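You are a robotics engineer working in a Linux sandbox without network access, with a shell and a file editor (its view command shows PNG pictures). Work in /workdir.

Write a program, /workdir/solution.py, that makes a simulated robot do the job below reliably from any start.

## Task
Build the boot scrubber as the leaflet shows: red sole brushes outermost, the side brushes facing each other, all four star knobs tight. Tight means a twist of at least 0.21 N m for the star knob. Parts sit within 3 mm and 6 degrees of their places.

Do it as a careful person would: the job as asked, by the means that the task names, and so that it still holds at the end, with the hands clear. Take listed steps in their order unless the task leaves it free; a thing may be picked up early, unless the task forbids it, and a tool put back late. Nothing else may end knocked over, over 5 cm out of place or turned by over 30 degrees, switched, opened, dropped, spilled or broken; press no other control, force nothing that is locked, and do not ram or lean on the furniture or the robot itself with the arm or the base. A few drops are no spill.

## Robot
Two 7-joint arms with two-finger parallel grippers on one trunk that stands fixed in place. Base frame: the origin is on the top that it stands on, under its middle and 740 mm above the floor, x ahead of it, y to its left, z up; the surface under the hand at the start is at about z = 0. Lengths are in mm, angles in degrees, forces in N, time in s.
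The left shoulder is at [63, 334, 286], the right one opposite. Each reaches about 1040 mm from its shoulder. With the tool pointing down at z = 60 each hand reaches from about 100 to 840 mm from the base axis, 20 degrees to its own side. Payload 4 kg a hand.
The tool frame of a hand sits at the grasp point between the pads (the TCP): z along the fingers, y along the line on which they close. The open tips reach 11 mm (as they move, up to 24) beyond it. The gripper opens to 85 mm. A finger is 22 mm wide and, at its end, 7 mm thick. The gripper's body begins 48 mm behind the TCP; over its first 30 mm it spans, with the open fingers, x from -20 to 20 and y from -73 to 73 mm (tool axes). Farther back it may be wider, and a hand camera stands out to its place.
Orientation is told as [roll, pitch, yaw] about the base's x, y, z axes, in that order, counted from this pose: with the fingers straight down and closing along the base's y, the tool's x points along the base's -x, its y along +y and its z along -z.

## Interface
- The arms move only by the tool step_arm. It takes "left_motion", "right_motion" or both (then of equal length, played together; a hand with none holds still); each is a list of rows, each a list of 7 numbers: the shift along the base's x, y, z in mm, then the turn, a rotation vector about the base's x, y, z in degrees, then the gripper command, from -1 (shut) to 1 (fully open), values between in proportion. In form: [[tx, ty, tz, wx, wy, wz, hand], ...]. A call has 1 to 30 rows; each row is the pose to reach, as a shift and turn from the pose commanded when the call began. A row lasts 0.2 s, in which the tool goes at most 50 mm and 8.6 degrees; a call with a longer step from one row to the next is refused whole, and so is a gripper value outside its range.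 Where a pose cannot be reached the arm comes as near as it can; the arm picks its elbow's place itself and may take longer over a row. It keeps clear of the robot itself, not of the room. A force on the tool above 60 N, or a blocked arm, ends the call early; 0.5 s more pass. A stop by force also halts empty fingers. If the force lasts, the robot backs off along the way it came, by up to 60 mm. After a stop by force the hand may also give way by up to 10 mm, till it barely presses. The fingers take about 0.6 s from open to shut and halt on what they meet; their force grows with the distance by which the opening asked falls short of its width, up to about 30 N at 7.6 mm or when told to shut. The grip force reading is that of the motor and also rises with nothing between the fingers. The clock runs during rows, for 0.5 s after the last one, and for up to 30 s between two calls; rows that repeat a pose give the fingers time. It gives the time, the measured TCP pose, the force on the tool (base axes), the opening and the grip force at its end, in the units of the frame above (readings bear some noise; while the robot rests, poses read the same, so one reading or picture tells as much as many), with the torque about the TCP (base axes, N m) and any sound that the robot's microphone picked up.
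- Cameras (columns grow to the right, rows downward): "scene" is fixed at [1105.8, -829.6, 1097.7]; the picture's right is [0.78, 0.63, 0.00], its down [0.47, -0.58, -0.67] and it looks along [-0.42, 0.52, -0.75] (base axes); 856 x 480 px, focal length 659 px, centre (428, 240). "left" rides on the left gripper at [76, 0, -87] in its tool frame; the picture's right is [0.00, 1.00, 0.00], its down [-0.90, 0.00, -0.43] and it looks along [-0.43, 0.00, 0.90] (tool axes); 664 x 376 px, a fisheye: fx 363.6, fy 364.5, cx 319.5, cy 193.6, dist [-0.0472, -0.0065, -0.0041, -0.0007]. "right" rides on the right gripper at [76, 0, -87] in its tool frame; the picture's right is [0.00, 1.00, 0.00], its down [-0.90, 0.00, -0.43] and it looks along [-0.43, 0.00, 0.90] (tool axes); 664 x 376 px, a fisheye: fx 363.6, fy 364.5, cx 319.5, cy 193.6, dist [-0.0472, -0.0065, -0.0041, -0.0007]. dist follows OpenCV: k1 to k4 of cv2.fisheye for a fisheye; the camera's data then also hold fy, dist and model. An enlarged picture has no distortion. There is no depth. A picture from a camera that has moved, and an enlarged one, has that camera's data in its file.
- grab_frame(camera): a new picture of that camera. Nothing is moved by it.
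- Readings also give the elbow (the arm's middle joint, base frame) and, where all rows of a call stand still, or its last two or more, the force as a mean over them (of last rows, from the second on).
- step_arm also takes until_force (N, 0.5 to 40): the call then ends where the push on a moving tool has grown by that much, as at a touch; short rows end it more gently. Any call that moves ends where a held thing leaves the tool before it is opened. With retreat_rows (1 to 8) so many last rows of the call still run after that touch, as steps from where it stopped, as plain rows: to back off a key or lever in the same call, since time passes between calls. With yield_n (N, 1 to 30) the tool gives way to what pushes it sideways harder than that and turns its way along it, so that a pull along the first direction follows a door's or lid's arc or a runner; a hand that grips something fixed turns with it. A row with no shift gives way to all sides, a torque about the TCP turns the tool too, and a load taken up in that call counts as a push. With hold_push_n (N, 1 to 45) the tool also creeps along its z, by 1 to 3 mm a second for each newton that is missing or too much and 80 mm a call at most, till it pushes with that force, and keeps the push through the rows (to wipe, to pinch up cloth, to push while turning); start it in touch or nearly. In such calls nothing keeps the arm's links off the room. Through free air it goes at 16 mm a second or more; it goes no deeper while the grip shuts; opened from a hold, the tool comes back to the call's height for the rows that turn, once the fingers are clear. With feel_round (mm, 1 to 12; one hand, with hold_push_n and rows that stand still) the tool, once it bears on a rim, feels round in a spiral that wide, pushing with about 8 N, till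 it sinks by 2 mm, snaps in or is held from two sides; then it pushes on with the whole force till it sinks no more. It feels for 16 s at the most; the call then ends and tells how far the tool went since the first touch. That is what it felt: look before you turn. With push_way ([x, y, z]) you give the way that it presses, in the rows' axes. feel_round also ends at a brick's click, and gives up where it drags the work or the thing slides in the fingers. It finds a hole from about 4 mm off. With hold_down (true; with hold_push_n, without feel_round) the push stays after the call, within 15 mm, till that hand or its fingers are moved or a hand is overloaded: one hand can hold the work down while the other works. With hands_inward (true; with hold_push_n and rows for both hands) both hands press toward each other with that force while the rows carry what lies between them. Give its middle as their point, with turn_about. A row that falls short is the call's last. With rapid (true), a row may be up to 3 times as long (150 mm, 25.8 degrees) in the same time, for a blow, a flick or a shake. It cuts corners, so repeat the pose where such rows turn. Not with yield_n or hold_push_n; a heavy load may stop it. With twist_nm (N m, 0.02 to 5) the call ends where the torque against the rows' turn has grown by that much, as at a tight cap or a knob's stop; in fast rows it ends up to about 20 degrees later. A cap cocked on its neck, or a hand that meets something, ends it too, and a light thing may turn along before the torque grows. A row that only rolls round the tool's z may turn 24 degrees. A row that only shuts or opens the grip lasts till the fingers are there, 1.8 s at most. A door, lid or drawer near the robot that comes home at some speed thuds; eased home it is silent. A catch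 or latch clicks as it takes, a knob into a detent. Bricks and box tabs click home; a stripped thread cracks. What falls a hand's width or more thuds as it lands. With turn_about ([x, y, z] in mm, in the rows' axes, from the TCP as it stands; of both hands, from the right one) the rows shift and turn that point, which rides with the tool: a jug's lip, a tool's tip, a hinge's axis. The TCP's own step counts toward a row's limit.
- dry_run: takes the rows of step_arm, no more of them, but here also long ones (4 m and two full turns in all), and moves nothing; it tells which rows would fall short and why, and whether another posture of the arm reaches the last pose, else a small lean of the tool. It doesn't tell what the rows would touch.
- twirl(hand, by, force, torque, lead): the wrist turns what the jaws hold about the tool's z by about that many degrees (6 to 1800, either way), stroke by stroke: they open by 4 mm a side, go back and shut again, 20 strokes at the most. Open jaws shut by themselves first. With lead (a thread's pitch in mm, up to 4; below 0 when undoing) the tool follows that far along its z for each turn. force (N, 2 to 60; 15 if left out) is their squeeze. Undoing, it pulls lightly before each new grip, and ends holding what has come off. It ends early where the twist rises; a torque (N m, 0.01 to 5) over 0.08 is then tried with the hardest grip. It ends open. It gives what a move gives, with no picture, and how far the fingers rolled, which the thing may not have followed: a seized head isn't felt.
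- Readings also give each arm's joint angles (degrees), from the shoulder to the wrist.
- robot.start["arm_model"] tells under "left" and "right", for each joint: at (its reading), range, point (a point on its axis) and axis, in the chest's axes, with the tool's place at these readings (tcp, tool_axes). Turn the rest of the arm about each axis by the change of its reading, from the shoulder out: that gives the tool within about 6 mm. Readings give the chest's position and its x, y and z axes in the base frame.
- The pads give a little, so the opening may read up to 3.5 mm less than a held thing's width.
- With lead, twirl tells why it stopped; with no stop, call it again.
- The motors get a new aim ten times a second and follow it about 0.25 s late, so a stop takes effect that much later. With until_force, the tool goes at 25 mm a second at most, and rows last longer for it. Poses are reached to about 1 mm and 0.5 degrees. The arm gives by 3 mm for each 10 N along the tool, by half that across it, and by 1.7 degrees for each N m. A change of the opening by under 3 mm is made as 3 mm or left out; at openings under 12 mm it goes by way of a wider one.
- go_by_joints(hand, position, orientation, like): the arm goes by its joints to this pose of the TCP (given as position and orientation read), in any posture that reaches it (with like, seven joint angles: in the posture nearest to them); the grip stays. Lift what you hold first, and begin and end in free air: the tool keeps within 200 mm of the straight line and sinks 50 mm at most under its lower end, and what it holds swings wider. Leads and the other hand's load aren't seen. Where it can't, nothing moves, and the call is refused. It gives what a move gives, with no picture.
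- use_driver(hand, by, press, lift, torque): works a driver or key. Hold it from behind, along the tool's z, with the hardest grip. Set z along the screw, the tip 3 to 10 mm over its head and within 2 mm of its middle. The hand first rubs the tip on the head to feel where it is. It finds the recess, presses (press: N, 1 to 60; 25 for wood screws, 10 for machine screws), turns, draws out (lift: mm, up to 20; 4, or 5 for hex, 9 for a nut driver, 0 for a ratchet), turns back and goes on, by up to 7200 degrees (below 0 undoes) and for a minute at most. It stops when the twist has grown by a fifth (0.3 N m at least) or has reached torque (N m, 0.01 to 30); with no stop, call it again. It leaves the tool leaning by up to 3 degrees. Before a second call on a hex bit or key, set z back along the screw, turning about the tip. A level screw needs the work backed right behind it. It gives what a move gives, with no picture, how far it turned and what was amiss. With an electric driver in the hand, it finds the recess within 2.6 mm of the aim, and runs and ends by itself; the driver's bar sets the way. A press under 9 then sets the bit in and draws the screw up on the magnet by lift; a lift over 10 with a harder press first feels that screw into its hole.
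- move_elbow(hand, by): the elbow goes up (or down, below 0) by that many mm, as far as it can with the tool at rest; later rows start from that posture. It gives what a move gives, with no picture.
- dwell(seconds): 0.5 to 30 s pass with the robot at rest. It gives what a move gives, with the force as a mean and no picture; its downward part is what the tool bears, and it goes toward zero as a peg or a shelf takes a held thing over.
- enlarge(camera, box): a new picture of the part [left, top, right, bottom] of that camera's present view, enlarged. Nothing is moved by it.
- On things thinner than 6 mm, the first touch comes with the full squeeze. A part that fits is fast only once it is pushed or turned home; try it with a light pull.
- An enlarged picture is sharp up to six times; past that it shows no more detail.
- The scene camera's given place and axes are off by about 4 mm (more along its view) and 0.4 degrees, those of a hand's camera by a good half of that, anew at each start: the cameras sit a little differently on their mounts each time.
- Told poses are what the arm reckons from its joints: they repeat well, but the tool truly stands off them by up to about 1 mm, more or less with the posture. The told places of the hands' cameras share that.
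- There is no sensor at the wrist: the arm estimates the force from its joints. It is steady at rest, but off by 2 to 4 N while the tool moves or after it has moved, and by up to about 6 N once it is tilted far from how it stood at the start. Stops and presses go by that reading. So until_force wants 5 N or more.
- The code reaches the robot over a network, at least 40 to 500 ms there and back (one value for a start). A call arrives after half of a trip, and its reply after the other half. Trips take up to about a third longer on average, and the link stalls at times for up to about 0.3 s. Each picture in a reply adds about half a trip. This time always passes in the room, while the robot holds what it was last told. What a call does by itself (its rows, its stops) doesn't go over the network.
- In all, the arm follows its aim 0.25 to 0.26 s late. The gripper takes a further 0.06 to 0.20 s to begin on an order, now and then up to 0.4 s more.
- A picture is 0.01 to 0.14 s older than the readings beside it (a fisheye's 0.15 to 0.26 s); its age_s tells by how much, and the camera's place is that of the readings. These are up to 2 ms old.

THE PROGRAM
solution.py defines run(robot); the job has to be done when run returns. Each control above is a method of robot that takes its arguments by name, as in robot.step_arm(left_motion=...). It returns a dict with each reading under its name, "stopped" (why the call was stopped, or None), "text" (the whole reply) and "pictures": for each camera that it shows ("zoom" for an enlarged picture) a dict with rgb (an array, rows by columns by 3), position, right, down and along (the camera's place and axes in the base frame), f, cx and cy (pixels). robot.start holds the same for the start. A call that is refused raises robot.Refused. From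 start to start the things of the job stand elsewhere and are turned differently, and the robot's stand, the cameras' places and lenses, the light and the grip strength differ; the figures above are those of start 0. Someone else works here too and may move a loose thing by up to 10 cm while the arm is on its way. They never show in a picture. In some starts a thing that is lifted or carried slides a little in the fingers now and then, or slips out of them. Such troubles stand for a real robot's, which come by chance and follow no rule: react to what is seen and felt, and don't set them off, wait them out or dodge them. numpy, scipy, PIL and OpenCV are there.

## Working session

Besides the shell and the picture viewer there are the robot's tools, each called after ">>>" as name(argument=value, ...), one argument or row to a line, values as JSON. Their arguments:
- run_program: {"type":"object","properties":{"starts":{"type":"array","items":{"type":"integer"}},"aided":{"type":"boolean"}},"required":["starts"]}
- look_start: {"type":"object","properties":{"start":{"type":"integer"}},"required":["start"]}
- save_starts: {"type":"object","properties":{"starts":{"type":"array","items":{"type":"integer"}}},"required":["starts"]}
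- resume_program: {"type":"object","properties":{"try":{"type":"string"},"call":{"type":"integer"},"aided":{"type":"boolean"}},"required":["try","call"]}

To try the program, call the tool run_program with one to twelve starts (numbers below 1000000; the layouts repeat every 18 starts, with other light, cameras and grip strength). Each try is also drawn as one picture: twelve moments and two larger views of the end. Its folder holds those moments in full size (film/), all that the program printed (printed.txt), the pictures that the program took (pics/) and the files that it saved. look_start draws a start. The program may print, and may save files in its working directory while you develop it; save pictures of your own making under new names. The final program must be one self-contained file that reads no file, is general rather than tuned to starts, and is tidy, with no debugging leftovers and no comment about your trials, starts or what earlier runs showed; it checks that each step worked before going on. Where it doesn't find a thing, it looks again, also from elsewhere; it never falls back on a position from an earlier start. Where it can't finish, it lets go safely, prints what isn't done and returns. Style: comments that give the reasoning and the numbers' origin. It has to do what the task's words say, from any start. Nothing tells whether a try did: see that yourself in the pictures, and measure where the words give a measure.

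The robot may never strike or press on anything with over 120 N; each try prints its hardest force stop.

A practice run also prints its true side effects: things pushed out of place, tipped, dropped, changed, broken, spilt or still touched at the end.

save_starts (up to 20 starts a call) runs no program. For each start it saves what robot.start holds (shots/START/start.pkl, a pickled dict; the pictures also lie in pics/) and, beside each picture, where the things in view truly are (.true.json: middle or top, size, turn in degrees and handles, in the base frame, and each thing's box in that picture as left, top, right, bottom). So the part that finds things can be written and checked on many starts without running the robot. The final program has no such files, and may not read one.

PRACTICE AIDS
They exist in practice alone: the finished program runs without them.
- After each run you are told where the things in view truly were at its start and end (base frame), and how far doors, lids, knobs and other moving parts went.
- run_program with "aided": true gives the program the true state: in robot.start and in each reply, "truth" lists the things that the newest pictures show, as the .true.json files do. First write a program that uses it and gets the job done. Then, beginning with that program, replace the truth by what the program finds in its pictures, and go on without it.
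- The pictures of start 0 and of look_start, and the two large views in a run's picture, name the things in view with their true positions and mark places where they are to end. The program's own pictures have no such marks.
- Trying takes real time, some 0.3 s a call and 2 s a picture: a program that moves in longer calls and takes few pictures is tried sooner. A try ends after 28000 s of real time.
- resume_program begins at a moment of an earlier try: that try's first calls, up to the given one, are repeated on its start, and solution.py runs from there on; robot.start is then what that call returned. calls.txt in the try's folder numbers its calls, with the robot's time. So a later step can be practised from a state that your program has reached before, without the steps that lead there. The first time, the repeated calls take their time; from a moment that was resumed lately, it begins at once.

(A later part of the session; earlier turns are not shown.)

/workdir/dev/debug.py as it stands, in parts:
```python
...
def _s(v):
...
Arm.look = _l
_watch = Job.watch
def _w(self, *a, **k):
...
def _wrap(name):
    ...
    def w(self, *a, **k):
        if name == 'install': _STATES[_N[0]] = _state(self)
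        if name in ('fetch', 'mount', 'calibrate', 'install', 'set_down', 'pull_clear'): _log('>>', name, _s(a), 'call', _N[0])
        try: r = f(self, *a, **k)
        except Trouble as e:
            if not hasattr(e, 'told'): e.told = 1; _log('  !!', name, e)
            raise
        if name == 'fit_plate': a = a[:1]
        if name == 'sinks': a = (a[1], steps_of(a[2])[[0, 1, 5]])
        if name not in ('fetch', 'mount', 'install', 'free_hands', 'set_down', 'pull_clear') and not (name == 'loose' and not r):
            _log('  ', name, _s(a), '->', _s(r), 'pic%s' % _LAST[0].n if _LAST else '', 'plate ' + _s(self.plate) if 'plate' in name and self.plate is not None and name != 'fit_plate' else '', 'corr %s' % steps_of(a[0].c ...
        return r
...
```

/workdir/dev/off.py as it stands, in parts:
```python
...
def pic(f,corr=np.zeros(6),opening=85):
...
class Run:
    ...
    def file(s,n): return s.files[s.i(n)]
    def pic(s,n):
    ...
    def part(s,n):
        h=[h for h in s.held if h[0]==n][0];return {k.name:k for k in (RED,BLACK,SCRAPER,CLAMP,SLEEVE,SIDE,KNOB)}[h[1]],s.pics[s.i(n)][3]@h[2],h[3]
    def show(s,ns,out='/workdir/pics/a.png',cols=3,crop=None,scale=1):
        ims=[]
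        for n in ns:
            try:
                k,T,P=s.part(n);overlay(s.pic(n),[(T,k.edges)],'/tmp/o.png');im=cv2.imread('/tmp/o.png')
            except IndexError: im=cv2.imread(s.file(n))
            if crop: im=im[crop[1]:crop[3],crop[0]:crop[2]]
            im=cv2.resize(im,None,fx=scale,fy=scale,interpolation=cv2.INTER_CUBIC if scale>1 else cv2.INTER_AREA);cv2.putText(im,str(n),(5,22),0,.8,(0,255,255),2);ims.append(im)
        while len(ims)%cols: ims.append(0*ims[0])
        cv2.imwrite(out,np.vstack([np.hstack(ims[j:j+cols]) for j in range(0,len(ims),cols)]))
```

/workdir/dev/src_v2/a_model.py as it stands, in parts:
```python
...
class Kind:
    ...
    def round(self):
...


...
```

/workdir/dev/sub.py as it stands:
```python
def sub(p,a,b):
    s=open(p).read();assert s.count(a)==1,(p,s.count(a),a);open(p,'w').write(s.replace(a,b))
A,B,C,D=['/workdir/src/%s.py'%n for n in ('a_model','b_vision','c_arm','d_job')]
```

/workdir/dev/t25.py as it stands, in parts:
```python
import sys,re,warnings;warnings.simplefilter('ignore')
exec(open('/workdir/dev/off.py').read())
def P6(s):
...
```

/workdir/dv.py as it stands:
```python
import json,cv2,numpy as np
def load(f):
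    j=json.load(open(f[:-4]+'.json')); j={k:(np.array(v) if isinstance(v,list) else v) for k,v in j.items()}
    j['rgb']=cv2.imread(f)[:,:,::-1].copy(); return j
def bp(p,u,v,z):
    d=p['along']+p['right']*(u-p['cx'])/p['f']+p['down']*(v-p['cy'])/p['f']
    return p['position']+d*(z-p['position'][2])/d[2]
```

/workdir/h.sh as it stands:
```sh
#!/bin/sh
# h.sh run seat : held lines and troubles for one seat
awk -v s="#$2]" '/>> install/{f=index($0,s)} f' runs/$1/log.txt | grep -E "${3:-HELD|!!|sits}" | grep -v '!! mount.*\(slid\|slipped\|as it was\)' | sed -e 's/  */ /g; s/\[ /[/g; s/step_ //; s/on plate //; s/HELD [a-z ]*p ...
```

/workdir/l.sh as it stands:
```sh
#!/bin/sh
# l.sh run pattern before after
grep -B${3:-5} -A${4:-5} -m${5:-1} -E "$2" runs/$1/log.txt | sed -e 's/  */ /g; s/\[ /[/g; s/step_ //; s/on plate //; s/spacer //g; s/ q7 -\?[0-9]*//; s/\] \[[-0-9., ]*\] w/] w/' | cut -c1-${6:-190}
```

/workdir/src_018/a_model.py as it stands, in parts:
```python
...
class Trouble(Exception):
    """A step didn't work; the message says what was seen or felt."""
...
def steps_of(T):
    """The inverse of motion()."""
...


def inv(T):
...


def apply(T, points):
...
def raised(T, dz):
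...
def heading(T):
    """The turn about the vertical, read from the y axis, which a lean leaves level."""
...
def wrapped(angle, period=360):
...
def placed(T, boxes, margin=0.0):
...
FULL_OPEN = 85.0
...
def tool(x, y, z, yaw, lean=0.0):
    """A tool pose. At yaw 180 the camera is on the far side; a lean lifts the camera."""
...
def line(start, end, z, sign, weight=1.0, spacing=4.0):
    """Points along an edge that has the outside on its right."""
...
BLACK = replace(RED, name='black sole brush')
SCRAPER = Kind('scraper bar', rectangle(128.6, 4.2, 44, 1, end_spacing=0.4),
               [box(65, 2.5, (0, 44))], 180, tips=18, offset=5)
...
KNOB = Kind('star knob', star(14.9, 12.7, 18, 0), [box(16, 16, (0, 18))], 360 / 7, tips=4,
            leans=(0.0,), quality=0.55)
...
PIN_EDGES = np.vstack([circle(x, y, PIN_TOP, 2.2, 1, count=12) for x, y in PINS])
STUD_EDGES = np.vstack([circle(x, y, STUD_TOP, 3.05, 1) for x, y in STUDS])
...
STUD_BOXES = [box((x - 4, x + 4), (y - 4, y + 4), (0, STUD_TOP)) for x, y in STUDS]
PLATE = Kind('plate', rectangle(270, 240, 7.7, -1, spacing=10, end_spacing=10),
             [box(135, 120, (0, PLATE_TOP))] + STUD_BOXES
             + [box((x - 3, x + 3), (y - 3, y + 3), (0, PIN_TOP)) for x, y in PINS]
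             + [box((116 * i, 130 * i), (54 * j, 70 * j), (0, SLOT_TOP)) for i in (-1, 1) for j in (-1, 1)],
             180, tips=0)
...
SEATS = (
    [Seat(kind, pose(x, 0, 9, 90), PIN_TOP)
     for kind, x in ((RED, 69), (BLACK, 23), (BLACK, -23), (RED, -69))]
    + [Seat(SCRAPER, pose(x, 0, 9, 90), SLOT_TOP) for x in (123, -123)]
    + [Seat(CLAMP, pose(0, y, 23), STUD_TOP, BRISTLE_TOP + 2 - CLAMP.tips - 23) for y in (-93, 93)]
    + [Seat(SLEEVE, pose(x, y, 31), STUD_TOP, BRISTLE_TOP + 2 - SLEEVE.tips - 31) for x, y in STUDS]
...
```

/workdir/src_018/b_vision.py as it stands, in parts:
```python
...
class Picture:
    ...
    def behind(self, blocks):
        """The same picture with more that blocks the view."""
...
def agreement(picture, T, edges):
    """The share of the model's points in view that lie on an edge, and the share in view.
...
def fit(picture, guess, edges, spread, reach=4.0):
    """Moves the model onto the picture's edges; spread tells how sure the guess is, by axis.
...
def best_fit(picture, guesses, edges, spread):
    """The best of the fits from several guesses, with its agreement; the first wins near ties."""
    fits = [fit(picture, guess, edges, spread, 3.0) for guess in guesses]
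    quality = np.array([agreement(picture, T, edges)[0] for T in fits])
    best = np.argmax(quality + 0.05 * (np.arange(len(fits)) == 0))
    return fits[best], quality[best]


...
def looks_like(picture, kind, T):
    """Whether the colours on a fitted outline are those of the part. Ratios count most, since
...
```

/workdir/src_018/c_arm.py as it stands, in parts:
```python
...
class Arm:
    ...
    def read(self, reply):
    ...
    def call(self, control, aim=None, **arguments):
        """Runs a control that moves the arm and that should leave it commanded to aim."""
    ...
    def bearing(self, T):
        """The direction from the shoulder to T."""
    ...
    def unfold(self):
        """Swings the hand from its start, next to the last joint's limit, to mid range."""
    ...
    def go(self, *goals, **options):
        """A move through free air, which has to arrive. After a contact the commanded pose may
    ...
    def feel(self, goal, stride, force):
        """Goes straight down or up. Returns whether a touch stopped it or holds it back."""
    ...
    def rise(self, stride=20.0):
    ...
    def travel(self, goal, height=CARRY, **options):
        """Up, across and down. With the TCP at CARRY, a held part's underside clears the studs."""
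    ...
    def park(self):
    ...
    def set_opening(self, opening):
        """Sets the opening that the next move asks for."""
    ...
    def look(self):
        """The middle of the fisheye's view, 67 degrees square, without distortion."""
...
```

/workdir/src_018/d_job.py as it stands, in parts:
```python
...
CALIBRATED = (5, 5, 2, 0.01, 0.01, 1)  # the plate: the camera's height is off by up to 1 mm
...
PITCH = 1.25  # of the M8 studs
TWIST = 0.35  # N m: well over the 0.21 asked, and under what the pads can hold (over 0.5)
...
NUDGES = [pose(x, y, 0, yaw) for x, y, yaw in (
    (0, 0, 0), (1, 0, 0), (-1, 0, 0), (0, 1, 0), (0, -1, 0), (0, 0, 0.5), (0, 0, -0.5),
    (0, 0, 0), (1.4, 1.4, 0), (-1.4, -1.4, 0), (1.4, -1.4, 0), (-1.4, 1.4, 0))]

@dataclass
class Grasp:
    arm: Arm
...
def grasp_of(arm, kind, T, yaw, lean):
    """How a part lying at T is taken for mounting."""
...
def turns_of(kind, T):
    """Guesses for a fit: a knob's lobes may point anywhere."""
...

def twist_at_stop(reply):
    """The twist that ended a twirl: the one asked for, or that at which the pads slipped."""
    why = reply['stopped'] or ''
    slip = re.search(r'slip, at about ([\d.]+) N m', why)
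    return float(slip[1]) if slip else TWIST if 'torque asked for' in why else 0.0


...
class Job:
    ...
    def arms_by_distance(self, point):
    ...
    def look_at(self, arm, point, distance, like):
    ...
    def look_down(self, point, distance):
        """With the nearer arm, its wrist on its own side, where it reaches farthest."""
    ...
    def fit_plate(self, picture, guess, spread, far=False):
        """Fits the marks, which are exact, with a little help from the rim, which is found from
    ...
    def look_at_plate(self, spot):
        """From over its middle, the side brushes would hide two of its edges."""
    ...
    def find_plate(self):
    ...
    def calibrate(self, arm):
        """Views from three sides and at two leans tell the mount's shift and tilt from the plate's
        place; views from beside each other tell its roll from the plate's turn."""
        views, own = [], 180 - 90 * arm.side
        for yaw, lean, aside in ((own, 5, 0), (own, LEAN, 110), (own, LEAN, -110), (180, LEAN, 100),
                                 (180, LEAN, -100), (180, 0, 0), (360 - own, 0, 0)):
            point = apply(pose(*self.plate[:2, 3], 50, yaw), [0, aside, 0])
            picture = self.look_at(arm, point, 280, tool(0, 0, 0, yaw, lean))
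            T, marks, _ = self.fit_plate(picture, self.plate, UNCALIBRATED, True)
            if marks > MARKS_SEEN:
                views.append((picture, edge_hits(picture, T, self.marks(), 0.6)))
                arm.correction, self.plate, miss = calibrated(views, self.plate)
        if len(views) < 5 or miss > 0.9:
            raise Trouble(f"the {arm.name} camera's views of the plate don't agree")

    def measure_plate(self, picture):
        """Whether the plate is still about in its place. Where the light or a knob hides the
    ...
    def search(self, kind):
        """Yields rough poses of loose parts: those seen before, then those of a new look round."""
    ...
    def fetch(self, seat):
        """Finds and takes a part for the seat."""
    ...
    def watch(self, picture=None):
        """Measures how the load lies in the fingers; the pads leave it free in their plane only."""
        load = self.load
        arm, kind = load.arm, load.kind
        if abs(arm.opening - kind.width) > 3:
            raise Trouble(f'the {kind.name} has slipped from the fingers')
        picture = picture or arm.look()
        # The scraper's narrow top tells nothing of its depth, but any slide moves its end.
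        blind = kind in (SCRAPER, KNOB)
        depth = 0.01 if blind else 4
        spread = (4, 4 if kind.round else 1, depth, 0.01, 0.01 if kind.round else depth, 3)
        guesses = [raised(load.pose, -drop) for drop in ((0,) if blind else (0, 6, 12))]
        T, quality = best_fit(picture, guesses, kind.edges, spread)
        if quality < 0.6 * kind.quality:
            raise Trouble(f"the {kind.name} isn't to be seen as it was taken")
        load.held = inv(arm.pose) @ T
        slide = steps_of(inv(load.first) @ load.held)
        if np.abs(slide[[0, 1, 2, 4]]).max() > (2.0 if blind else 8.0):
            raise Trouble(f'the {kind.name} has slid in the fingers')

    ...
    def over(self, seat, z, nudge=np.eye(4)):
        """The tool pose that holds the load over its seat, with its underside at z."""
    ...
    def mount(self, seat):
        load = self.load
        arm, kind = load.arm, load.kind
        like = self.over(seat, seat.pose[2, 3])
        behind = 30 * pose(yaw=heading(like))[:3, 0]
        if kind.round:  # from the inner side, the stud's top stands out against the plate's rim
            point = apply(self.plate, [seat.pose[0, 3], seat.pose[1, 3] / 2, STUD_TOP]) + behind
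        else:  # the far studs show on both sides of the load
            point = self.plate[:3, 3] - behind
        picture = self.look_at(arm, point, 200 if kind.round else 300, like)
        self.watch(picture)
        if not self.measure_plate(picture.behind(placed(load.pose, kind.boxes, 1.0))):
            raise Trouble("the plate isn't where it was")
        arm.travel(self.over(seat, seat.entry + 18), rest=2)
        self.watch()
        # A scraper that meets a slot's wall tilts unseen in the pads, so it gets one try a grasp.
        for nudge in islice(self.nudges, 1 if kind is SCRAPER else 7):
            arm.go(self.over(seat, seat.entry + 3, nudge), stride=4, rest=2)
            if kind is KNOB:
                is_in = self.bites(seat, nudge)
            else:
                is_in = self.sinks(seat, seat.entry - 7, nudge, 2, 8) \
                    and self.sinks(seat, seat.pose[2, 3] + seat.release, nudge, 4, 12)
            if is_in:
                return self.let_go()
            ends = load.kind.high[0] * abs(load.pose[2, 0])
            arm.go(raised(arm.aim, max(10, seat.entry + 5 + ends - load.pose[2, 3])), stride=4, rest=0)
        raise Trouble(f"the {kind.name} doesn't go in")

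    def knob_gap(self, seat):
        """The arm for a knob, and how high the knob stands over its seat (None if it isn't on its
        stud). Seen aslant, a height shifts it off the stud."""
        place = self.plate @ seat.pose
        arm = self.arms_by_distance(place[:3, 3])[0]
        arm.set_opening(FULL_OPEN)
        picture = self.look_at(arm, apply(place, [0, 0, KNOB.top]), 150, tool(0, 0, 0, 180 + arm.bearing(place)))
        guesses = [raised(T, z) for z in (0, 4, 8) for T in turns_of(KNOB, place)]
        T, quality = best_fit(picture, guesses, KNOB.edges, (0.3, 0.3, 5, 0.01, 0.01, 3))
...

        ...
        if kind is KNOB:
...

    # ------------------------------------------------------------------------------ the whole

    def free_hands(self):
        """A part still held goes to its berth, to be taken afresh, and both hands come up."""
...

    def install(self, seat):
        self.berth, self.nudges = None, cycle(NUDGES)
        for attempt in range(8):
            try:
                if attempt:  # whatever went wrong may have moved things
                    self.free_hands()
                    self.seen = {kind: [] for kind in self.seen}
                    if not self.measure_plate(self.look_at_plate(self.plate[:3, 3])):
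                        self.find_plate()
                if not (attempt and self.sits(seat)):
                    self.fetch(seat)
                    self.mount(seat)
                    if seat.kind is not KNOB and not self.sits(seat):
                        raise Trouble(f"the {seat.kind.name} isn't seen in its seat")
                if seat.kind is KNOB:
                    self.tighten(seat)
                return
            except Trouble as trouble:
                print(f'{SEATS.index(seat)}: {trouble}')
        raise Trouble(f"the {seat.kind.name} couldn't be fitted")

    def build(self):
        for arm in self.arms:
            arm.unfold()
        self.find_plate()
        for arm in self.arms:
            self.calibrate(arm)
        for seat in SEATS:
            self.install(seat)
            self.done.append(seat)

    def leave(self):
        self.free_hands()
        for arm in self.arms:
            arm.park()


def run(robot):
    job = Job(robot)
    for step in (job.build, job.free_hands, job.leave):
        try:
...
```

```bash
cd /workdir && for a in "37 4" "38 4" "38 5" "44 4"; do set -- $a; echo "== $a"; ./h.sh 018_start$1 $2 'HELD|!!|sits.*True|measure_plate|inspect' 125 | sed -e 's/ w [0-9.]*$//; s/scraper bar//g; s/r-\?0.0 p-\?0.0 //g' | head -26; done; grep -h "calibrate \[.*->" runs/018_start{37,38,44}/log.txt | sed 's/  */ /g'
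```

```text
== 37 4
 inspect [ <367.8 -280.4 6.0 y89.1>] -> <367.3 -280.3 5.0 r0 p0.0 y89.1> pic125 
 133 [-1.5 0 0 0 0 0 ] <-1.3 3.7 144.9 r0.1 p-0.1 y89.9> q [0.97 0.42]
 measure_plate [pic133] -> True pic133 plate <496.0 -5.1 -0.5 y1.7> 
 135 [-1.5 0 0 0 0 0 ] <123.1 -0.3 47.2 r0.1 p-0.1 y89.9> q [0.97 0.42]
 139 [-1.6 0.2 0 0 0 -0.4] <123.1 -1.0 26.4 r-0.1 p0.2 y89.7> q [0.94 0.42]
 !! mount the  doesn't go in
 measure_plate [pic149] -> True pic149 plate <496.0 -4.7 -0.3 y1.9> 
 inspect [ <327.4 -279.5 4.3 y89.2>] -> <327.1 -279.9 5.0 r0 p0.0 y89.1> pic155 
 163 [0 -0.2 0 0 0 0.1] <0.2 4.4 143.9 r-0.2 p0.0 y89.9> q [0.97 0.45]
 measure_plate [pic163] -> True pic163 plate <495.8 -5.3 -0.7 r0.0 p0 y1.7> 
 165 [0 -0.1 0 0 0 0.1] <122.9 -0.3 47.9 r-0.2 p0.0 y90.1> q [0.97 0.45]
 168 [0 -0.1 0 0 0 0.1] <123.1 0.9 22.8 r-0.3 p0.0 y90.0> q [0.97 0.45]
 170 [0 -0.1 0 0 0 0 ] <123.5 1.0 9.6 r-0.3 p0 y90.0> q [1. 0.45]
 sits [#4] -> True pic174 [[1.1 -0.2 0.07 0 0 0.06] 1.00]
== 38 4
 inspect [ <492.9 -300.1 4.1 y85.8>] -> <492.2 -300.5 5.0 y85.8> pic125 
 133 [-0.1 -0.1 0 0 0 0.1] <-1.2 -18.5 139.9 r-0.1 p-0.1 y90.0> q [1. 0.45]
 measure_plate [pic133] -> True pic133 plate <617.0 -11.3 0.8 r0.0 p0 y1.9> 
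 135 [-0.1 0 0 0 0 0 ] <123.1 -0.3 47.6 r-0.1 p-0.1 y89.8> q [0.97 0.45]
 138 [0 0 0 0 0 -0.2] <123.2 0.7 32.1 r-0.2 p-0.4 y89.8> q [1. 0.45]
 !! mount the  doesn't go in
 measure_plate [pic148] -> True pic148 plate <617.0 -10.4 0.6 r0.0 p0 y1.9> 
 inspect [ <524.4 -326.2 92.2 r0 p0.0 y86.0>] -> None pic154 
 inspect [ <453.2 -297.3 4.7 y86.0>] -> <452.1 -297.8 5.0 y85.8> pic156 
 164 [-0.1 0 0 0 0 -0.1] <0.6 -18.2 139.1 r-0.5 p-0.1 y90.0> q [1. 0.45]
 measure_plate [pic164] -> True pic164 plate <616.9 -11.0 0.3 r0.0 p0 y1.9> 
 166 [-0.1 0.2 0 0 0 -0.3] <122.8 -0.3 47.6 r-0.2 p0 y89.9> q [1. 0.45]
 169 [0 0.1 0 0 0 -0.4] <123.5 1.2 32.2 r-0.1 p-0.6 y89.6> q [1. 0.45]
 !! mount the  doesn't go in
 measure_plate [pic179] -> True pic179 plate <617.8 -10.7 1.0 r0.0 p0 y1.9> 
 inspect [ <524.8 -326.2 92.2 r0 p0.0 y86.0>] -> None pic185 
 inspect [ <453.5 -298.4 4.8 y86.0>] -> <452.4 -299.2 5.0 y85.9> pic187 
 195 [-0.1 0.1 0 0 0 -0.2] <-1.2 -16.4 139.1 r-0.1 p0 y89.8> q [1. 0.45]
 measure_plate [pic195] -> True pic195 plate <617.2 -11.4 0.9 r0.0 p0 y1.9> 
 197 [0 0.2 0 0 0 -0.3] <122.7 0.6 47.8 r0 p-0.3 y89.9> q [1. 0.45]
 200 [-1.8 0.2 0 0 0 -0.5] <122.4 -2.7 24.0 r0.1 p0.1 y90.0> q [1. 0.45]
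 !! watch the  has slid in the fingers
 202 [-3.1 0.3 0 0 0 -0.8] <122.3 -3.4 19.0 r0.0 p-0.1 y89.7> q [1. 0.45]
 !! sinks the  has slid in the fingers
 measure_plate [pic211] -> True pic211 plate <616.8 -10.2 0.6 r0.0 p0 y1.9> 
 inspect [ <524.6 -326.2 92.0 r0 p0.0 y86.0>] -> None pic217 
== 38 5
 inspect [ <452.3 -298.3 4.3 y85.9>] -> <451.9 -298.5 5.0 y85.9> pic240 
 248 [-0.1 -0.5 0 0 0 0.5] <-1.3 3.9 144.3 r-0.2 p-0.1 y90.9> q [1. 0.45]
 measure_plate [pic248] -> True pic248 plate <616.6 -11.3 0.5 r0.0 p0 y1.9> 
 250 [0 -0.5 0 0 0 0.5] <-122.9 0.3 47.8 r0.0 p0.2 y89.9> q [1. 0.45]
 253 [-0.6 -0.5 0 0 0 0.5] <-122.7 -0.6 24.3 r-0.1 p0.1 y90.0> q [1. 0.45]
 255 [-1.3 -0.5 0 0 0 0.3] <-123.1 -1.3 19.4 r0 p-0.2 y89.7> q [1. 0.45]
 !! mount the  doesn't go in
 measure_plate [pic265] -> True pic265 plate <616.9 -10.6 0.3 r0.0 p0 y1.8> 
 inspect [ <453.0 -297.9 4.2 y85.4>] -> <451.7 -298.1 5.0 y85.2> pic271 
 279 [0 -0.5 0 0 0 0.5] <-1.0 3.9 143.7 r-0.5 p0.0 y90.6> q [1. 0.45]
 measure_plate [pic279] -> True pic279 plate <616.8 -11.1 0.5 r0.0 p0 y1.9> 
 281 [0.1 -0.5 0 0 0 0.6] <-123.2 0.3 48.0 r0 p-0.1 y90.1> q [1. 0.45]
 284 [0.1 -0.5 0 0 0 0.5] <-122.9 0.9 23.0 r0.0 p-0.1 y90.0> q [1. 0.45]
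 286 [0.1 -0.5 0 0 0 0.5] <-123.4 0.8 8.9 r0.0 p-0.1 y90.0> q [1. 0.45]
 sits [#5] -> True pic290 [[1.47 -0.13 -0.63 0 0 -0.09] 1.00]
== 44 4
 inspect [ <378.3 -283.0 4.8 y87.7>] -> <378.2 -282.7 5.0 r0 p0.0 y87.7> pic131 
 139 [-1.6 -0.1 0 0 0 0.2] <0.1 3.3 144.9 r-0.3 p0.2 y90.2> q [0.97 0.42]
 measure_plate [pic139] -> True pic139 plate <513.8 -14.4 -0.3 r0 p0.0 y-1.8> 
 141 [-1.6 0 0 0 0 0.2] <122.6 -0.5 48.2 r0.0 p0.3 y89.9> q [0.97 0.42]
 145 [-1.4 0.1 0 0 0 -0.2] <123.5 -1.3 26.1 r-0.1 p0.1 y89.6> q [0.91 0.42]
 !! mount the  doesn't go in
 measure_plate [pic155] -> True pic155 plate <514.0 -14.4 -0.2 r0 p0.0 y-1.8> 
 inspect [ <378.2 -286.0 5.1 r0.0 p0 y87.2>] -> <378.0 -285.6 5.0 r0 p0.0 y87.1> pic161 
 169 [0 -0.1 0 0 0 0.1] <-0.3 5.3 144.5 r0.2 p-0.1 y90.2> q [0.94 0.45]
 measure_plate [pic169] -> True pic169 plate <513.9 -14.5 -0.6 r0 p0.0 y-1.8> 
 171 [0 -0.1 0 0 0 0.1] <122.7 -0.3 47.8 r-0.1 p0.1 y89.9> q [0.97 0.45]
 174 [0 -0.2 0 0 0 0.1] <122.7 0.7 22.9 r-0.1 p0.1 y90.0> q [1. 0.45]
 176 [0 -0.2 0 0 0 0.1] <123.2 1.3 9.5 r-0.1 p0.1 y90.0> q [0.91 0.45]
 sits [#4] -> True pic180 [[1.53 -0.4 0.25 0 0 -0.04] 1.00]
 calibrate [right] -> None pic21 corr [-0.55 1.62 -2.92 0.07 -0.05 0.13] 
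 calibrate [left] -> None pic36 corr [ 0.43 1.15 -2.08 -0.14 0.13 -0.02] 
 calibrate [right] -> None pic21 corr [ 0.77 -0.75 2.1 0.06 -0.09 0.24] 
 calibrate [left] -> None pic36 corr [-0.72 -0.77 0.84 -0.08 0.15 -0.14] 
 calibrate [right] -> None pic21 corr [-1.98 0.66 2.55 0.13 0.05 -0.02] 
 calibrate [left] -> None pic36 corr [ 0.18 0.68 4.11 0.04 0.24 -0.1 ] 
```

```bash
cd /workdir && ./l.sh 018_start44 '!! watch the star knob' 9 3 1 170; echo; ./l.sh 018_start45 '!! watch the spacer' 7 2 1 170
```

```text
 563 l t 1567.2 <388.7 417.0 32.2 r0.0 p0.0 y90.3> err [-0.2 -0.1 0.1] F [-2.2, 0.3, 3.5] w 32.0 
 565 l t 1569.3 <388.6 417.4 52.0 r0.0 p0.0 y90.4> err [-0.2 0.3 -0.2] F [-0.9, 1.6, -0.5] w 32.0 {'until_force': 15} 
 take [star knob <388.6 416.7 5.0 r0.0 p-0.0 y25.8> G(l [388.6 416.7 9. ] y90 l0 w32/46)] -> True pic564 
>> mount [star knob#17] call 565
 566 l t 1573.4 <400.0 -42.5 198.3 r0.0 p0.0 y128.9> err [-0.7 -0.1 -0.1] F [-1.5, 1.5, 0.6] w 31.0 
 HELD star knob pic567 slide [0.4 1.9 0. 0. -0. -2.9] <-115.4 -30.6 171.2 r0.1 p0.1 y63.2> q [0.34 0.93] w 31.0
 fit_plate [pic567] -> [<514.0 -14.6 -0.7 r-0.0 p-0.0 y-2.0> 0.91 0.17] pic567 
 measure_plate [pic567] -> True pic567 plate <514.0 -14.6 -0.7 r-0.0 p-0.0 y-2.0> 
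 568 l t 1575.9 <412.4 -105.1 149.1 r0.0 p0.0 y128.8> err [-0.1 -0. -0.4] F [-1.5, 0.5, 1.8] w 31.0 
 !! watch the star knob has slid in the fingers
 HELD star knob pic569 slide [1.3 2.9 0. 0. 0. -9.9] <-100.8 -91.6 122.4 r0.1 p0.1 y56.4> q [0.53 0.95] w 31.0
 !! mount the star knob has slid in the fingers
 570 l t 1577.6 <412.5 -105.0 149.1 r0.0 p0.0 y128.9> err [-0. 0.1 -0.2] F [-1.6, 0.6, 1.8] w 31.0 

 take [sleeve <468.9 -440.0 5.0 r-0.0 p0.0 y0.0> G(r [469.1 -437. 14. ] y268 l26 w20/34)] -> True pic243 
>> mount [sleeve#9] call 244
 245 r t 405.9 <330.8 -15.9 193.5 r0.1 p25.4 y-126.8> err [0.3 0.3 0.2] F [-0.6, 0.5, 1.7] w 20.0 
 HELD sleeve pic246 slide [0. 0.1 -0.1 0. 0. 0. ] <-130.7 2.9 158.8 r-0.1 p-0.0 y-32.4> q [0.81 0.75] w 20.0
 fit_plate [pic246] -> [<465.7 -17.4 -0.8 r0.0 p0.0 y-2.0> 1.00 0.98] pic246 
 measure_plate [pic246] -> True pic246 plate <465.7 -17.4 -0.8 r0.0 p0.0 y-2.0> 
 247 r t 408.1 <364.6 73.2 157.5 r0.1 p25.4 y-126.7> err [-0.4 -0.2 -0.1] F [0.1, 1.2, 1.4] w 20.0 
 !! watch the sleeve isn't to be seen as it was taken
 HELD sleeve pic248 slide [0. 0.1 -0.1 0. 0. 0. ] <-100.2 92.9 123.0 r-0.1 p-0.1 y-32.5> q [0.77 0.75] w 20.0
 !! mount the sleeve isn't to be seen as it was taken
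```

```bash
cd /workdir && cat > /tmp/t.py <<'E'
exec(open('/workdir/dev/off.py').read())
rows=[]
for run,ns in (('018_start37',(130,133,139,163)),('018_start38',(130,135,138,169)),('018_start44',(564,567,569)),('018_start45',(248,))):
    r=Run(run)
    for n in ns:
        im=cv2.imread(r.file(n))
        im=im[140:480,250:430] if run<'018_start44' else im[290:630,250:430]
        im=cv2.resize(im,None,fx=1.7,fy=1.7,interpolation=cv2.INTER_CUBIC);cv2.putText(im,f'{run[-2:]}:{n}',(5,22),0,.8,(0,255,255),2);rows.append(im)
cv2.imwrite('pics/a.png',np.vstack([np.hstack(rows[:6]),np.hstack(rows[6:])]))
E
python3 /tmp/t.py
```

```text
(no output)
```

View /workdir/pics/a.png

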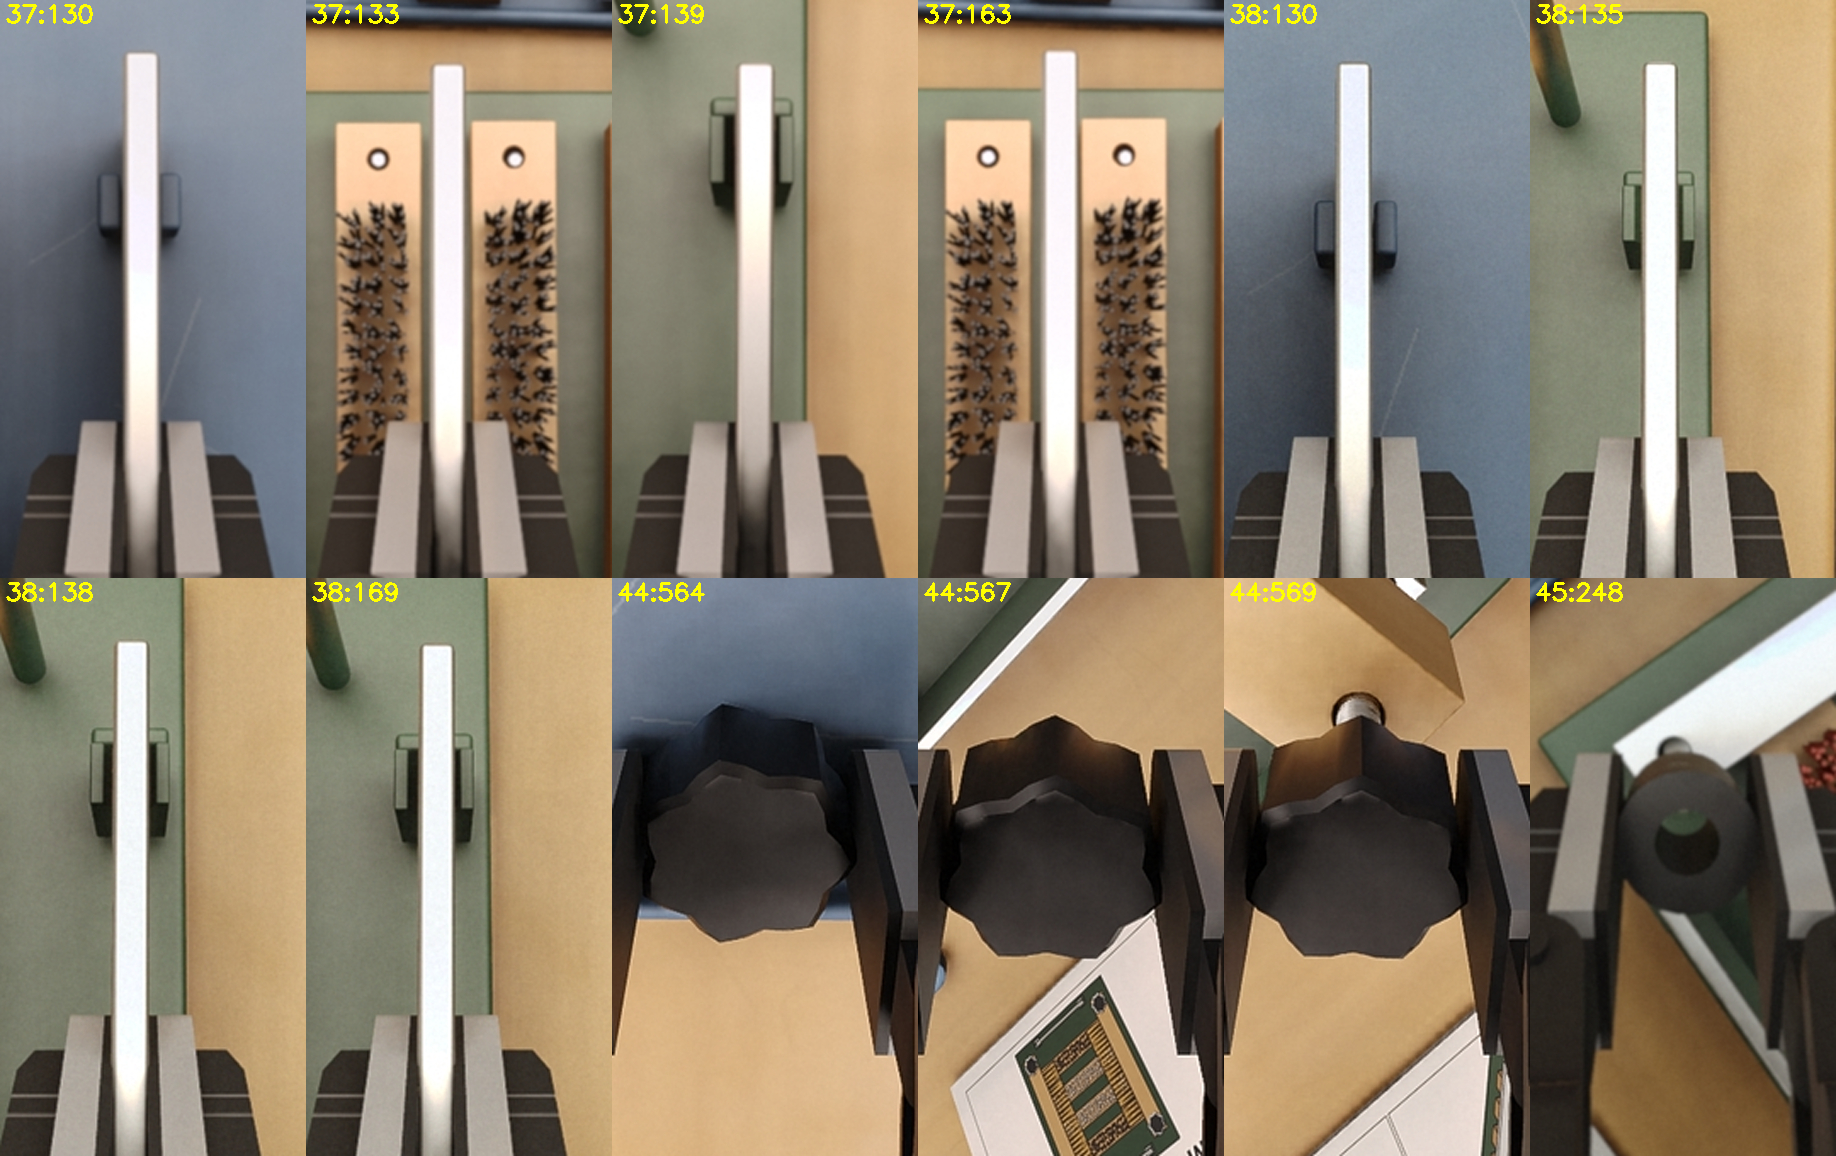

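```bash
cd /workdir && grep -E "^ +(134|136|137|167|168|198|199|227|229|230|232) step" runs/018_start38/log.txt | sed -e 's/  */ /g; s/stopped in row \([0-9]*\).*/STOP \1/' | cut -c1-190; cat > dev/t26.py <<'E'
import sys,re,warnings;warnings.simplefilter('ignore')
exec(open('/workdir/dev/off.py').read())
# slot outline as seen from the approach picture and the next one
def slot(i,z): 
    return np.vstack([line((123*i+6.5,69),(123*i-6.5,69),z,0,spacing=1),line((123*i+7.5,56),(123*i+7.5,68),z,0,spacing=1),line((123*i-7.5,68),(123*i-7.5,56),z,0,spacing=1)])
for d in sorted(glob.glob('/workdir/runs/018_*')):
    R=Run(os.path.basename(d));row=d[-2:]
    for n,name,held,plate in R.held:
        if name!='scraper bar': continue
        k,T,P=R.part(n);L=inv(P)@T
        if 44<L[2,3]<52:
            p=R.pic(n).behind(placed(T,k.boxes,1.))
            E=np.vstack([STUD_EDGES,PIN_EDGES[:0],PLATE.edges])
            built=[b for s in SEATS[:4] for b in placed(P@s.pose,s.kind.boxes,-1)]
            F=fit(p.behind(built),P,PLATE.edges,(5,5,.01,.01,.01,.01),2.5)
            S=fit(p,P,STUD_EDGES,(5,5,.01,.01,.01,.01),2.5)
            row+=f" | {n} {'+' if L[0,3]>0 else '-'} rim{steps_of(inv(P)@F)[:2].round(1)} st{steps_of(inv(P)@S)[:2].round(1)}{agreement(p,S,STUD_EDGES)[0]:.1f}"
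    print(re.sub(r'\[ ',r'[',re.sub(' +',' ',row)))
E
python3 dev/t26.py
```

```text
 134 step_ r t 203.8 <740.8 -15.2 91.9 r0.0 p33.4 y-88.0> err [ 0.3 -0.3 -0.4] F [1.5, 0.9, -2.2] [-0.07, 0.21, 0.13] w 4.8 q7 74 
 136 step_ r t 205.7 <740.5 -14.6 77.4 r0.0 p33.4 y-88.0> err [-0.2 0.4 0.1] F [1.5, 1.0, -1.7] [-0.18, 0.1, 0.26] w 4.8 q7 75 
 137 step_ r t 207.4 <740.5 -14.6 76.2 r0.2 p33.7 y-87.7> err [-0.2 0.4 8.9] F [0.6, 1.7, -0.3] [-0.15, 0.0, -0.04] w 5.2 q7 75 {'until_force': 8} ["STOP 6
 167 step_ r t 256.2 <740.5 -13.7 77.2 r-0.1 p33.2 y-88.1> err [ 0.1 -0.4 -0.1] F [0.6, 0.8, -0.6] [-0.26, 0.32, 0.2] w 4.8 q7 76 
 168 step_ r t 257.8 <740.9 -13.7 76.5 r-0.2 p33.8 y-88.3> err [ 0.5 -0.4 9.2] F [0.8, 1.4, 0.2] [-0.26, 0.3, 0.02] w 4.8 q7 77 {'until_force': 8} ["STOP 5
 198 step_ r t 306.2 <741.4 -17.2 77.9 r0.1 p33.2 y-88.0> err [ 0.6 -0.4 -0.3] F [0.6, 0.6, 0.0] [-0.31, 0.01, 0.23] w 4.8 q7 78 
 199 step_ r t 308.0 <740.2 -16.7 69.1 r0.0 p32.9 y-87.7> err [-0.6 0.1 0.9] F [-0.3, 2.3, 2.4] [-0.27, 0.13, 0.09] w 4.8 q7 78 {'until_force': 8} 
 230 step_ r t 358.6 <739.8 -15.7 78.1 r0.0 p33.1 y-87.8> err [ 0.3 -0.4 0.2] F [0.1, 0.7, -2.0] [-0.23, -0.04, 0.2] w 4.8 q7 78 
36 | 135 + rim[-0.3 0.2] st[-0.3 0.1]1.0 | 156 - rim[0.2 -0.2] st[0. -0.3]1.0
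37 | 135 + rim[-0.1 0.3] st[-0. 0.2]1.0 | 165 + rim[0.4 0.8] st[0.3 0.8]1.0 | 186 - rim[0.5 -0.4] st[0.6 -0.3]1.0
38 | 135 + rim[-0.4 0. ] st[-0.7 -0.5]1.0 | 166 + rim[-0.4 -0. ] st[-0.9 -0.4]1.0 | 197 + rim[-0.4 0.5] st[-0.9 0.2]1.0 | 229 + rim[-0.1 0. ] st[-0.5 -0.4]1.0 | 250 - rim[0.1 1. ] st[-0.5 0.7]1.0 | 281 - rim[0.2 0.7] st[-0.4 0.4]1.0
39 | 144 + rim[-0.4 -0.1] st[-0.6 -0.1]1.0 | 167 - rim[-0.1 0.5] st[-0.3 0.5]1.0
40 | 135 + rim[-0.4 -0.4] st[-0.6 -0.5]1.0 | 158 - rim[0. -0.1] st[-0.2 -0.3]1.0
41 | 144 + rim[0. 0.6] st[0. 0.]0.0 | 167 - rim[0.1 0.2] st[0.1 0.3]1.0
42 | 135 + rim[0.1 0.1] st[0. -0.]1.0 | 156 - rim[0.2 -0.4] st[0.2 -0.4]1.0
43 | 135 + rim[-0.5 -0.5] st[0. 0.]0.0 | 156 - rim[0.5 0.5] st[0. 0.]0.0
44 | 141 + rim[0.2 0.3] st[0.3 0.5]1.0 | 171 + rim[0.1 0.4] st[0. 0.]0.0 | 192 - rim[0. -0.] st[-0. 0.1]0.0
45 | 135 + rim[0. -0.1] st[-0.1 -0.1]1.0 | 156 - rim[0.3 0.1] st[0.4 0.1]1.0
```

```bash
cd /workdir && python3 - <<'E'
exec(open('/workdir/dev/sub.py').read())
sub(B,'''    """The best of the fits from several guesses, with its agreement; the first wins near ties."""
    fits = [fit(picture, guess, edges, spread, 3.0) for guess in guesses]
''','''    """The best of the fits from several guesses, with its agreement; the first wins near ties.
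    The first guess itself takes part, since a fit may stray to other edges."""
    fits = [fit(picture, guess, edges, spread, 3.0) for guess in guesses] + guesses[:1]
''')
s=open(D).read()
a=s.index('    def knob_gap(self, seat):');b=s.index('    # ------------------------------------------------------------------------------ the whole')
s=s[:a]+'''    def see_knob(self, seat):
        """The arm for a knob, and the knob's pose (None if it isn't on its stud). Seen aslant,
        its height shows as a shift off the stud."""
        place = self.plate @ seat.pose
        arm = self.arms_by_distance(place[:3, 3])[0]
        arm.set_opening(FULL_OPEN)
        upright = tool(0, 0, 0, 180 + arm.bearing(place))
        picture = self.look_at(arm, apply(place, [0, 0, KNOB.top]), 150, upright)
        guesses = [raised(T, z) for z in (0, 4, 8) for T in turns_of(KNOB, place)]
        T, quality = best_fit(picture, guesses, KNOB.edges, (0.3, 0.3, 5, 0.01, 0.01, 3))
        return arm, T if quality > 0.4 and looks_like(picture, KNOB, T) else None

    def twirl(self, arm, T, by, torque):
        """Turns the knob that stands at T. Returns the twist at which that ended, or 0."""
        grasp = grasp_of(arm, KNOB, T, 180 + arm.bearing(T), 0)
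        arm.set_opening(grasp.opening)
        arm.go(raised(grasp.pose, 22), rest=2)
        if arm.feel(grasp.pose, 5, 10):
            raise Trouble('the fingers met something on the way to the star knob')
        why = arm.call('twirl', hand=arm.name, by=by, force=20, torque=torque,
                       lead=PITCH if by > 0 else -PITCH)['stopped'] or ''
        arm.rise()
        if 'nothing' in why:
            raise Trouble("the fingers didn't find the star knob")
        slip = re.search(r'slip, at about ([\\d.]+) N m', why)
        return float(slip[1]) if slip else torque if 'torque asked for' in why else 0.0

    def tighten(self, seat):
        """The twist is only estimated from the joints. So a knob counts as tight once it is down
        on the brush, two twirls in a row have ended at the twist, and the last left its lobes
        where they were."""
        place = self.plate @ seat.pose
        sights, stops = [], 0
        for _ in range(12):  # a twirl gives about 900 degrees; 7 mm of thread take 2000
            arm, T = self.see_knob(seat)
            if T is None:
                raise Trouble("the star knob isn't to be seen on its stud")
            sights.append(T)
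            gap, descent = T[2, 3] - place[2, 3], sights[0][2, 3] - T[2, 3]
            grip_at = raised(place, max(0.0, gap))
            if stops < 2 or abs(wrapped(heading(T) - heading(sights[-2]), KNOB.period)) > 5:
                stops = stops + 1 if self.twirl(arm, grip_at, 1800, TWIST) > 0.8 * TWIST else 0
            elif gap < 3.5 or descent > 4:  # half of the thread's 7 mm
                return
            else:  # stuck high up, it is cross-threaded and has to go back a little
                self.twirl(arm, grip_at, -150, 2 * TWIST)
                stops = 0
        raise Trouble("the star knob doesn't get tight")

    def sits(self, seat):
        """Whether the part is seen in its seat, within the 3 mm allowed."""
        kind, place = seat.kind, self.plate @ seat.pose
        if kind is KNOB:
            return self.see_knob(seat)[1] is not None
        picture = self.look_down(apply(place, [0, 0, kind.top]), 150 if kind.round else 230)
        picture = picture.behind(placed(self.plate, STUD_BOXES, 1.0))
        T, quality = best_fit(picture, [place], kind.edges, (3, 3, 5, 0.01, 0.01, 3))
        return quality > 0.4 and np.abs(steps_of(inv(place) @ T)[:3]).max() < 3

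'''+s[b:]
a=s.index('def twist_at_stop');b=s.index('@dataclass\nclass Load')
s=s[:a]+s[b:]
a=s.index('    def install(self, seat):')
s=s[:a]+'''    def install(self, seat):
        self.berth, self.nudges = None, cycle(NUDGES)
        for again in range(10):
            try:
                if again:  # whatever went wrong may have moved things
                    self.free_hands()
                    self.seen = {kind: [] for kind in self.seen}
                    if not self.measure_plate(self.look_at_plate(self.plate[:3, 3])):
                        self.find_plate()
                if not (again and self.sits(seat)):
                    self.fetch(seat)
                    self.mount(seat)
                    if seat.kind is not KNOB and not self.sits(seat):
                        raise Trouble(f"the {seat.kind.name} isn't seen in its seat")
                if seat.kind is KNOB:
                    self.tighten(seat)
                return
            except Trouble as trouble:
                print(f'Part {len(self.done) + 1} of {len(SEATS)}: {trouble}.')
        raise Trouble(f"the {seat.kind.name} couldn't be fitted")

    def prepare(self):
        for arm in self.arms:
            arm.unfold()
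        for _ in range(3):
            self.find_plate()
            if all(self.calibrate(arm) for arm in self.arms):
                return
        raise Trouble("the views of the plate don't agree")

    def build(self):
        self.prepare()
        for seat in SEATS:
            self.install(seat)
            self.done.append(seat)

    def leave(self):
        self.free_hands()
        for arm in self.arms:
            arm.park()


def succeeds(step):
    try:
        step()
    except Trouble as trouble:
        print(f'Stopped: {trouble}.')
        return False
    return True


def run(robot):
    job = Job(robot)
    built = succeeds(job.build)
    if not succeeds(job.leave):  # a hand that was held back has let go by now
        succeeds(job.leave)
    missing = ', '.join(seat.kind.name for seat in SEATS if seat not in job.done)
    print('The boot scrubber is built.' if built else f'Not done: {missing}.')
'''
open(D,'w').write(s)
sub(D,'''        place; views from beside each other tell its roll from the plate's turn."""''','''        place; views from beside each other tell its roll from the plate's turn. Returns whether
        they agree, to about half a millimetre."""''')
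sub(D,'''        if len(views) < 5 or miss > 0.9:
            raise Trouble(f"the {arm.name} camera's views of the plate don't agree")
''','''        if len(views) >= 5 and miss < 0.9:
            return True
        arm.correction = np.eye(4)
        return False
''')
sub(D,'''        arm.travel(self.over(seat, seat.entry + 18), rest=2)
        self.watch()
''','''        arm.travel(self.over(seat, seat.entry + 18), rest=2)
        picture = arm.look()
        self.watch(picture)
        if kind is SCRAPER:  # its slots leave only 1 mm, so the plate is measured again from here
            self.measure_plate(picture.behind(placed(load.pose, kind.boxes, 1.0)))
''')
sub(D,'''        if np.abs(slide[[0, 1, 2, 4]]).max() > (2.0 if blind else 8.0):
''','''        if np.abs(slide[[0, 1, 2, 4]]).max() > {SCRAPER: 1.2, KNOB: 2.0}.get(kind, 8.0):
''')
G='/workdir/dev/debug.py'
sub(G,"_s(getattr(self, 'last', '')) if name == 'sits' else ''","_s([steps_of(inv(self.plate @ a[0].pose) @ _BF[0]), _BF[1]]) if name in ('sits', 'see_knob') else ''")
sub(G,"_watch = Job.watch","_BF = []\n_bf = best_fit\ndef best_fit(*a):\n    _BF[:] = _bf(*a); return tuple(_BF)\n_watch = Job.watch")
E
cat > dev/t27.py <<'E'
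exec(open('/workdir/dev/t23.py').read().split('def one')[0])
j=Job.__new__(Job)
for d in sorted(glob.glob('/workdir/runs/018_*'))+['/workdir/runs/016_start25']:
    R=Run(os.path.basename(d));row=d[-2:];c=0
    for n,name,held,plate in R.held:
        if name!='scraper bar': continue
        k,T,P=R.part(n);L=inv(P)@T
        if 44<L[2,3]<52 and c<6:
            c+=1;s=4 if L[0,3]>0 else 5;j.done=SEATS[:s]
            F,a,b=j.fit_plate(R.pic(n).behind(placed(T,k.boxes,1.)),P,CALIBRATED)
            row+=f" | {n} #{s} {(inv(P@SEATS[s].pose)@F@SEATS[s].pose)[:3,3].round(1)} y{wrapped(heading(F)-heading(P)):.2f} {a:.1f} {b:.1f}"
    print(re.sub(r'\[ ',r'[',re.sub(' +',' ',row)))
E
python3 dev/t27.py; for r in runs/018_*; do echo -n "$(grep -cE 'sinks.*False|bites.*False' $r/log.txt) "; done; echo; grep -hE "sinks.*False|bites.*False" -B8 runs/018_*/log.txt | grep -E "HELD|bites" | awk '{print $2,$3}' | sort | uniq -c
```

```text
36 | 135 #4 [-0. 0.4 0.2] y-0.04 1.0 1.0 | 156 #5 [-0.1 -0.2 -0.5] y0.04 1.0 1.0
37 | 135 #4 [0.3 0.1 -0.1] y-0.03 1.0 1.0 | 165 #4 [0.6 -0.4 0.3] y0.01 1.0 1.0 | 186 #5 [-0.6 -0.5 0.4] y0.01 1.0 1.0
38 | 135 #4 [0.3 1.1 -1. ] y-0.11 1.0 1.0 | 166 #4 [0.1 1.3 -0.7] y-0.13 1.0 0.2 | 197 #4 [1. 1.1 -0.9] y-0.01 1.0 0.4 | 229 #4 [0.4 0.9 -0.9] y-0.09 1.0 0.3 | 250 #5 [1.6 0. -1.4] y0.08 1.0 1.0 | 281 #5 [1.3 -0.1 -1.3] y0.05 1.0 1.0
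39 | 144 #4 [-0.3 0.6 0.2] y-0.05 1.0 1.0 | 167 #5 [0.5 0.3 0. ] y-0.01 1.0 1.0
40 | 135 #4 [-0.8 0.6 0.4] y-0.04 1.0 1.0 | 158 #5 [0.2 0. -0.7] y0.00 1.0 1.0
41 | 144 #4 [0.3 0. 0.5] y-0.00 0.0 1.0 | 167 #5 [0.2 -0. 0.3] y-0.02 1.0 1.0
42 | 135 #4 [-0.2 0. 0.2] y-0.05 1.0 1.0 | 156 #5 [-0.4 -0.2 -0. ] y0.03 1.0 1.0
43 | 135 #4 [-0.7 0.5 0.2] y-0.01 0.0 1.0 | 156 #5 [0.1 -0.5 0.8] y0.01 0.0 1.0
44 | 141 #4 [0.5 -0.4 0. ] y0.10 1.0 1.0 | 171 #4 [0.1 -0. 0.6] y0.02 0.0 1.0 | 192 #5 [-0. -0. -0.] y-0.00 0.0 1.0
45 | 135 #4 [-0.5 0.1 0.6] y-0.10 1.0 1.0 | 156 #5 [-0.1 -0.4 0.2] y0.02 1.0 1.0
25 | 135 #4 [2.9 -0.3 -0.8] y-0.11 1.0 1.0 | 203 #4 [2.6 0.1 -0.9] y-0.13 1.0 1.0 | 267 #4 [2.2 0. -0.8] y-0.10 1.0 1.0 | 335 #4 [2.6 0.6 -0.9] y-0.13 1.0 1.0 | 360 #5 [-3.1 -0.7 -0. ] y0.02 1.0 1.0 | 432 #5 [-2.7 -0.8 -0.1] y0.12 0.9 1.0
0 1 4 0 0 0 0 0 2 0 
      6 clamp bar
     13 scraper bar
```

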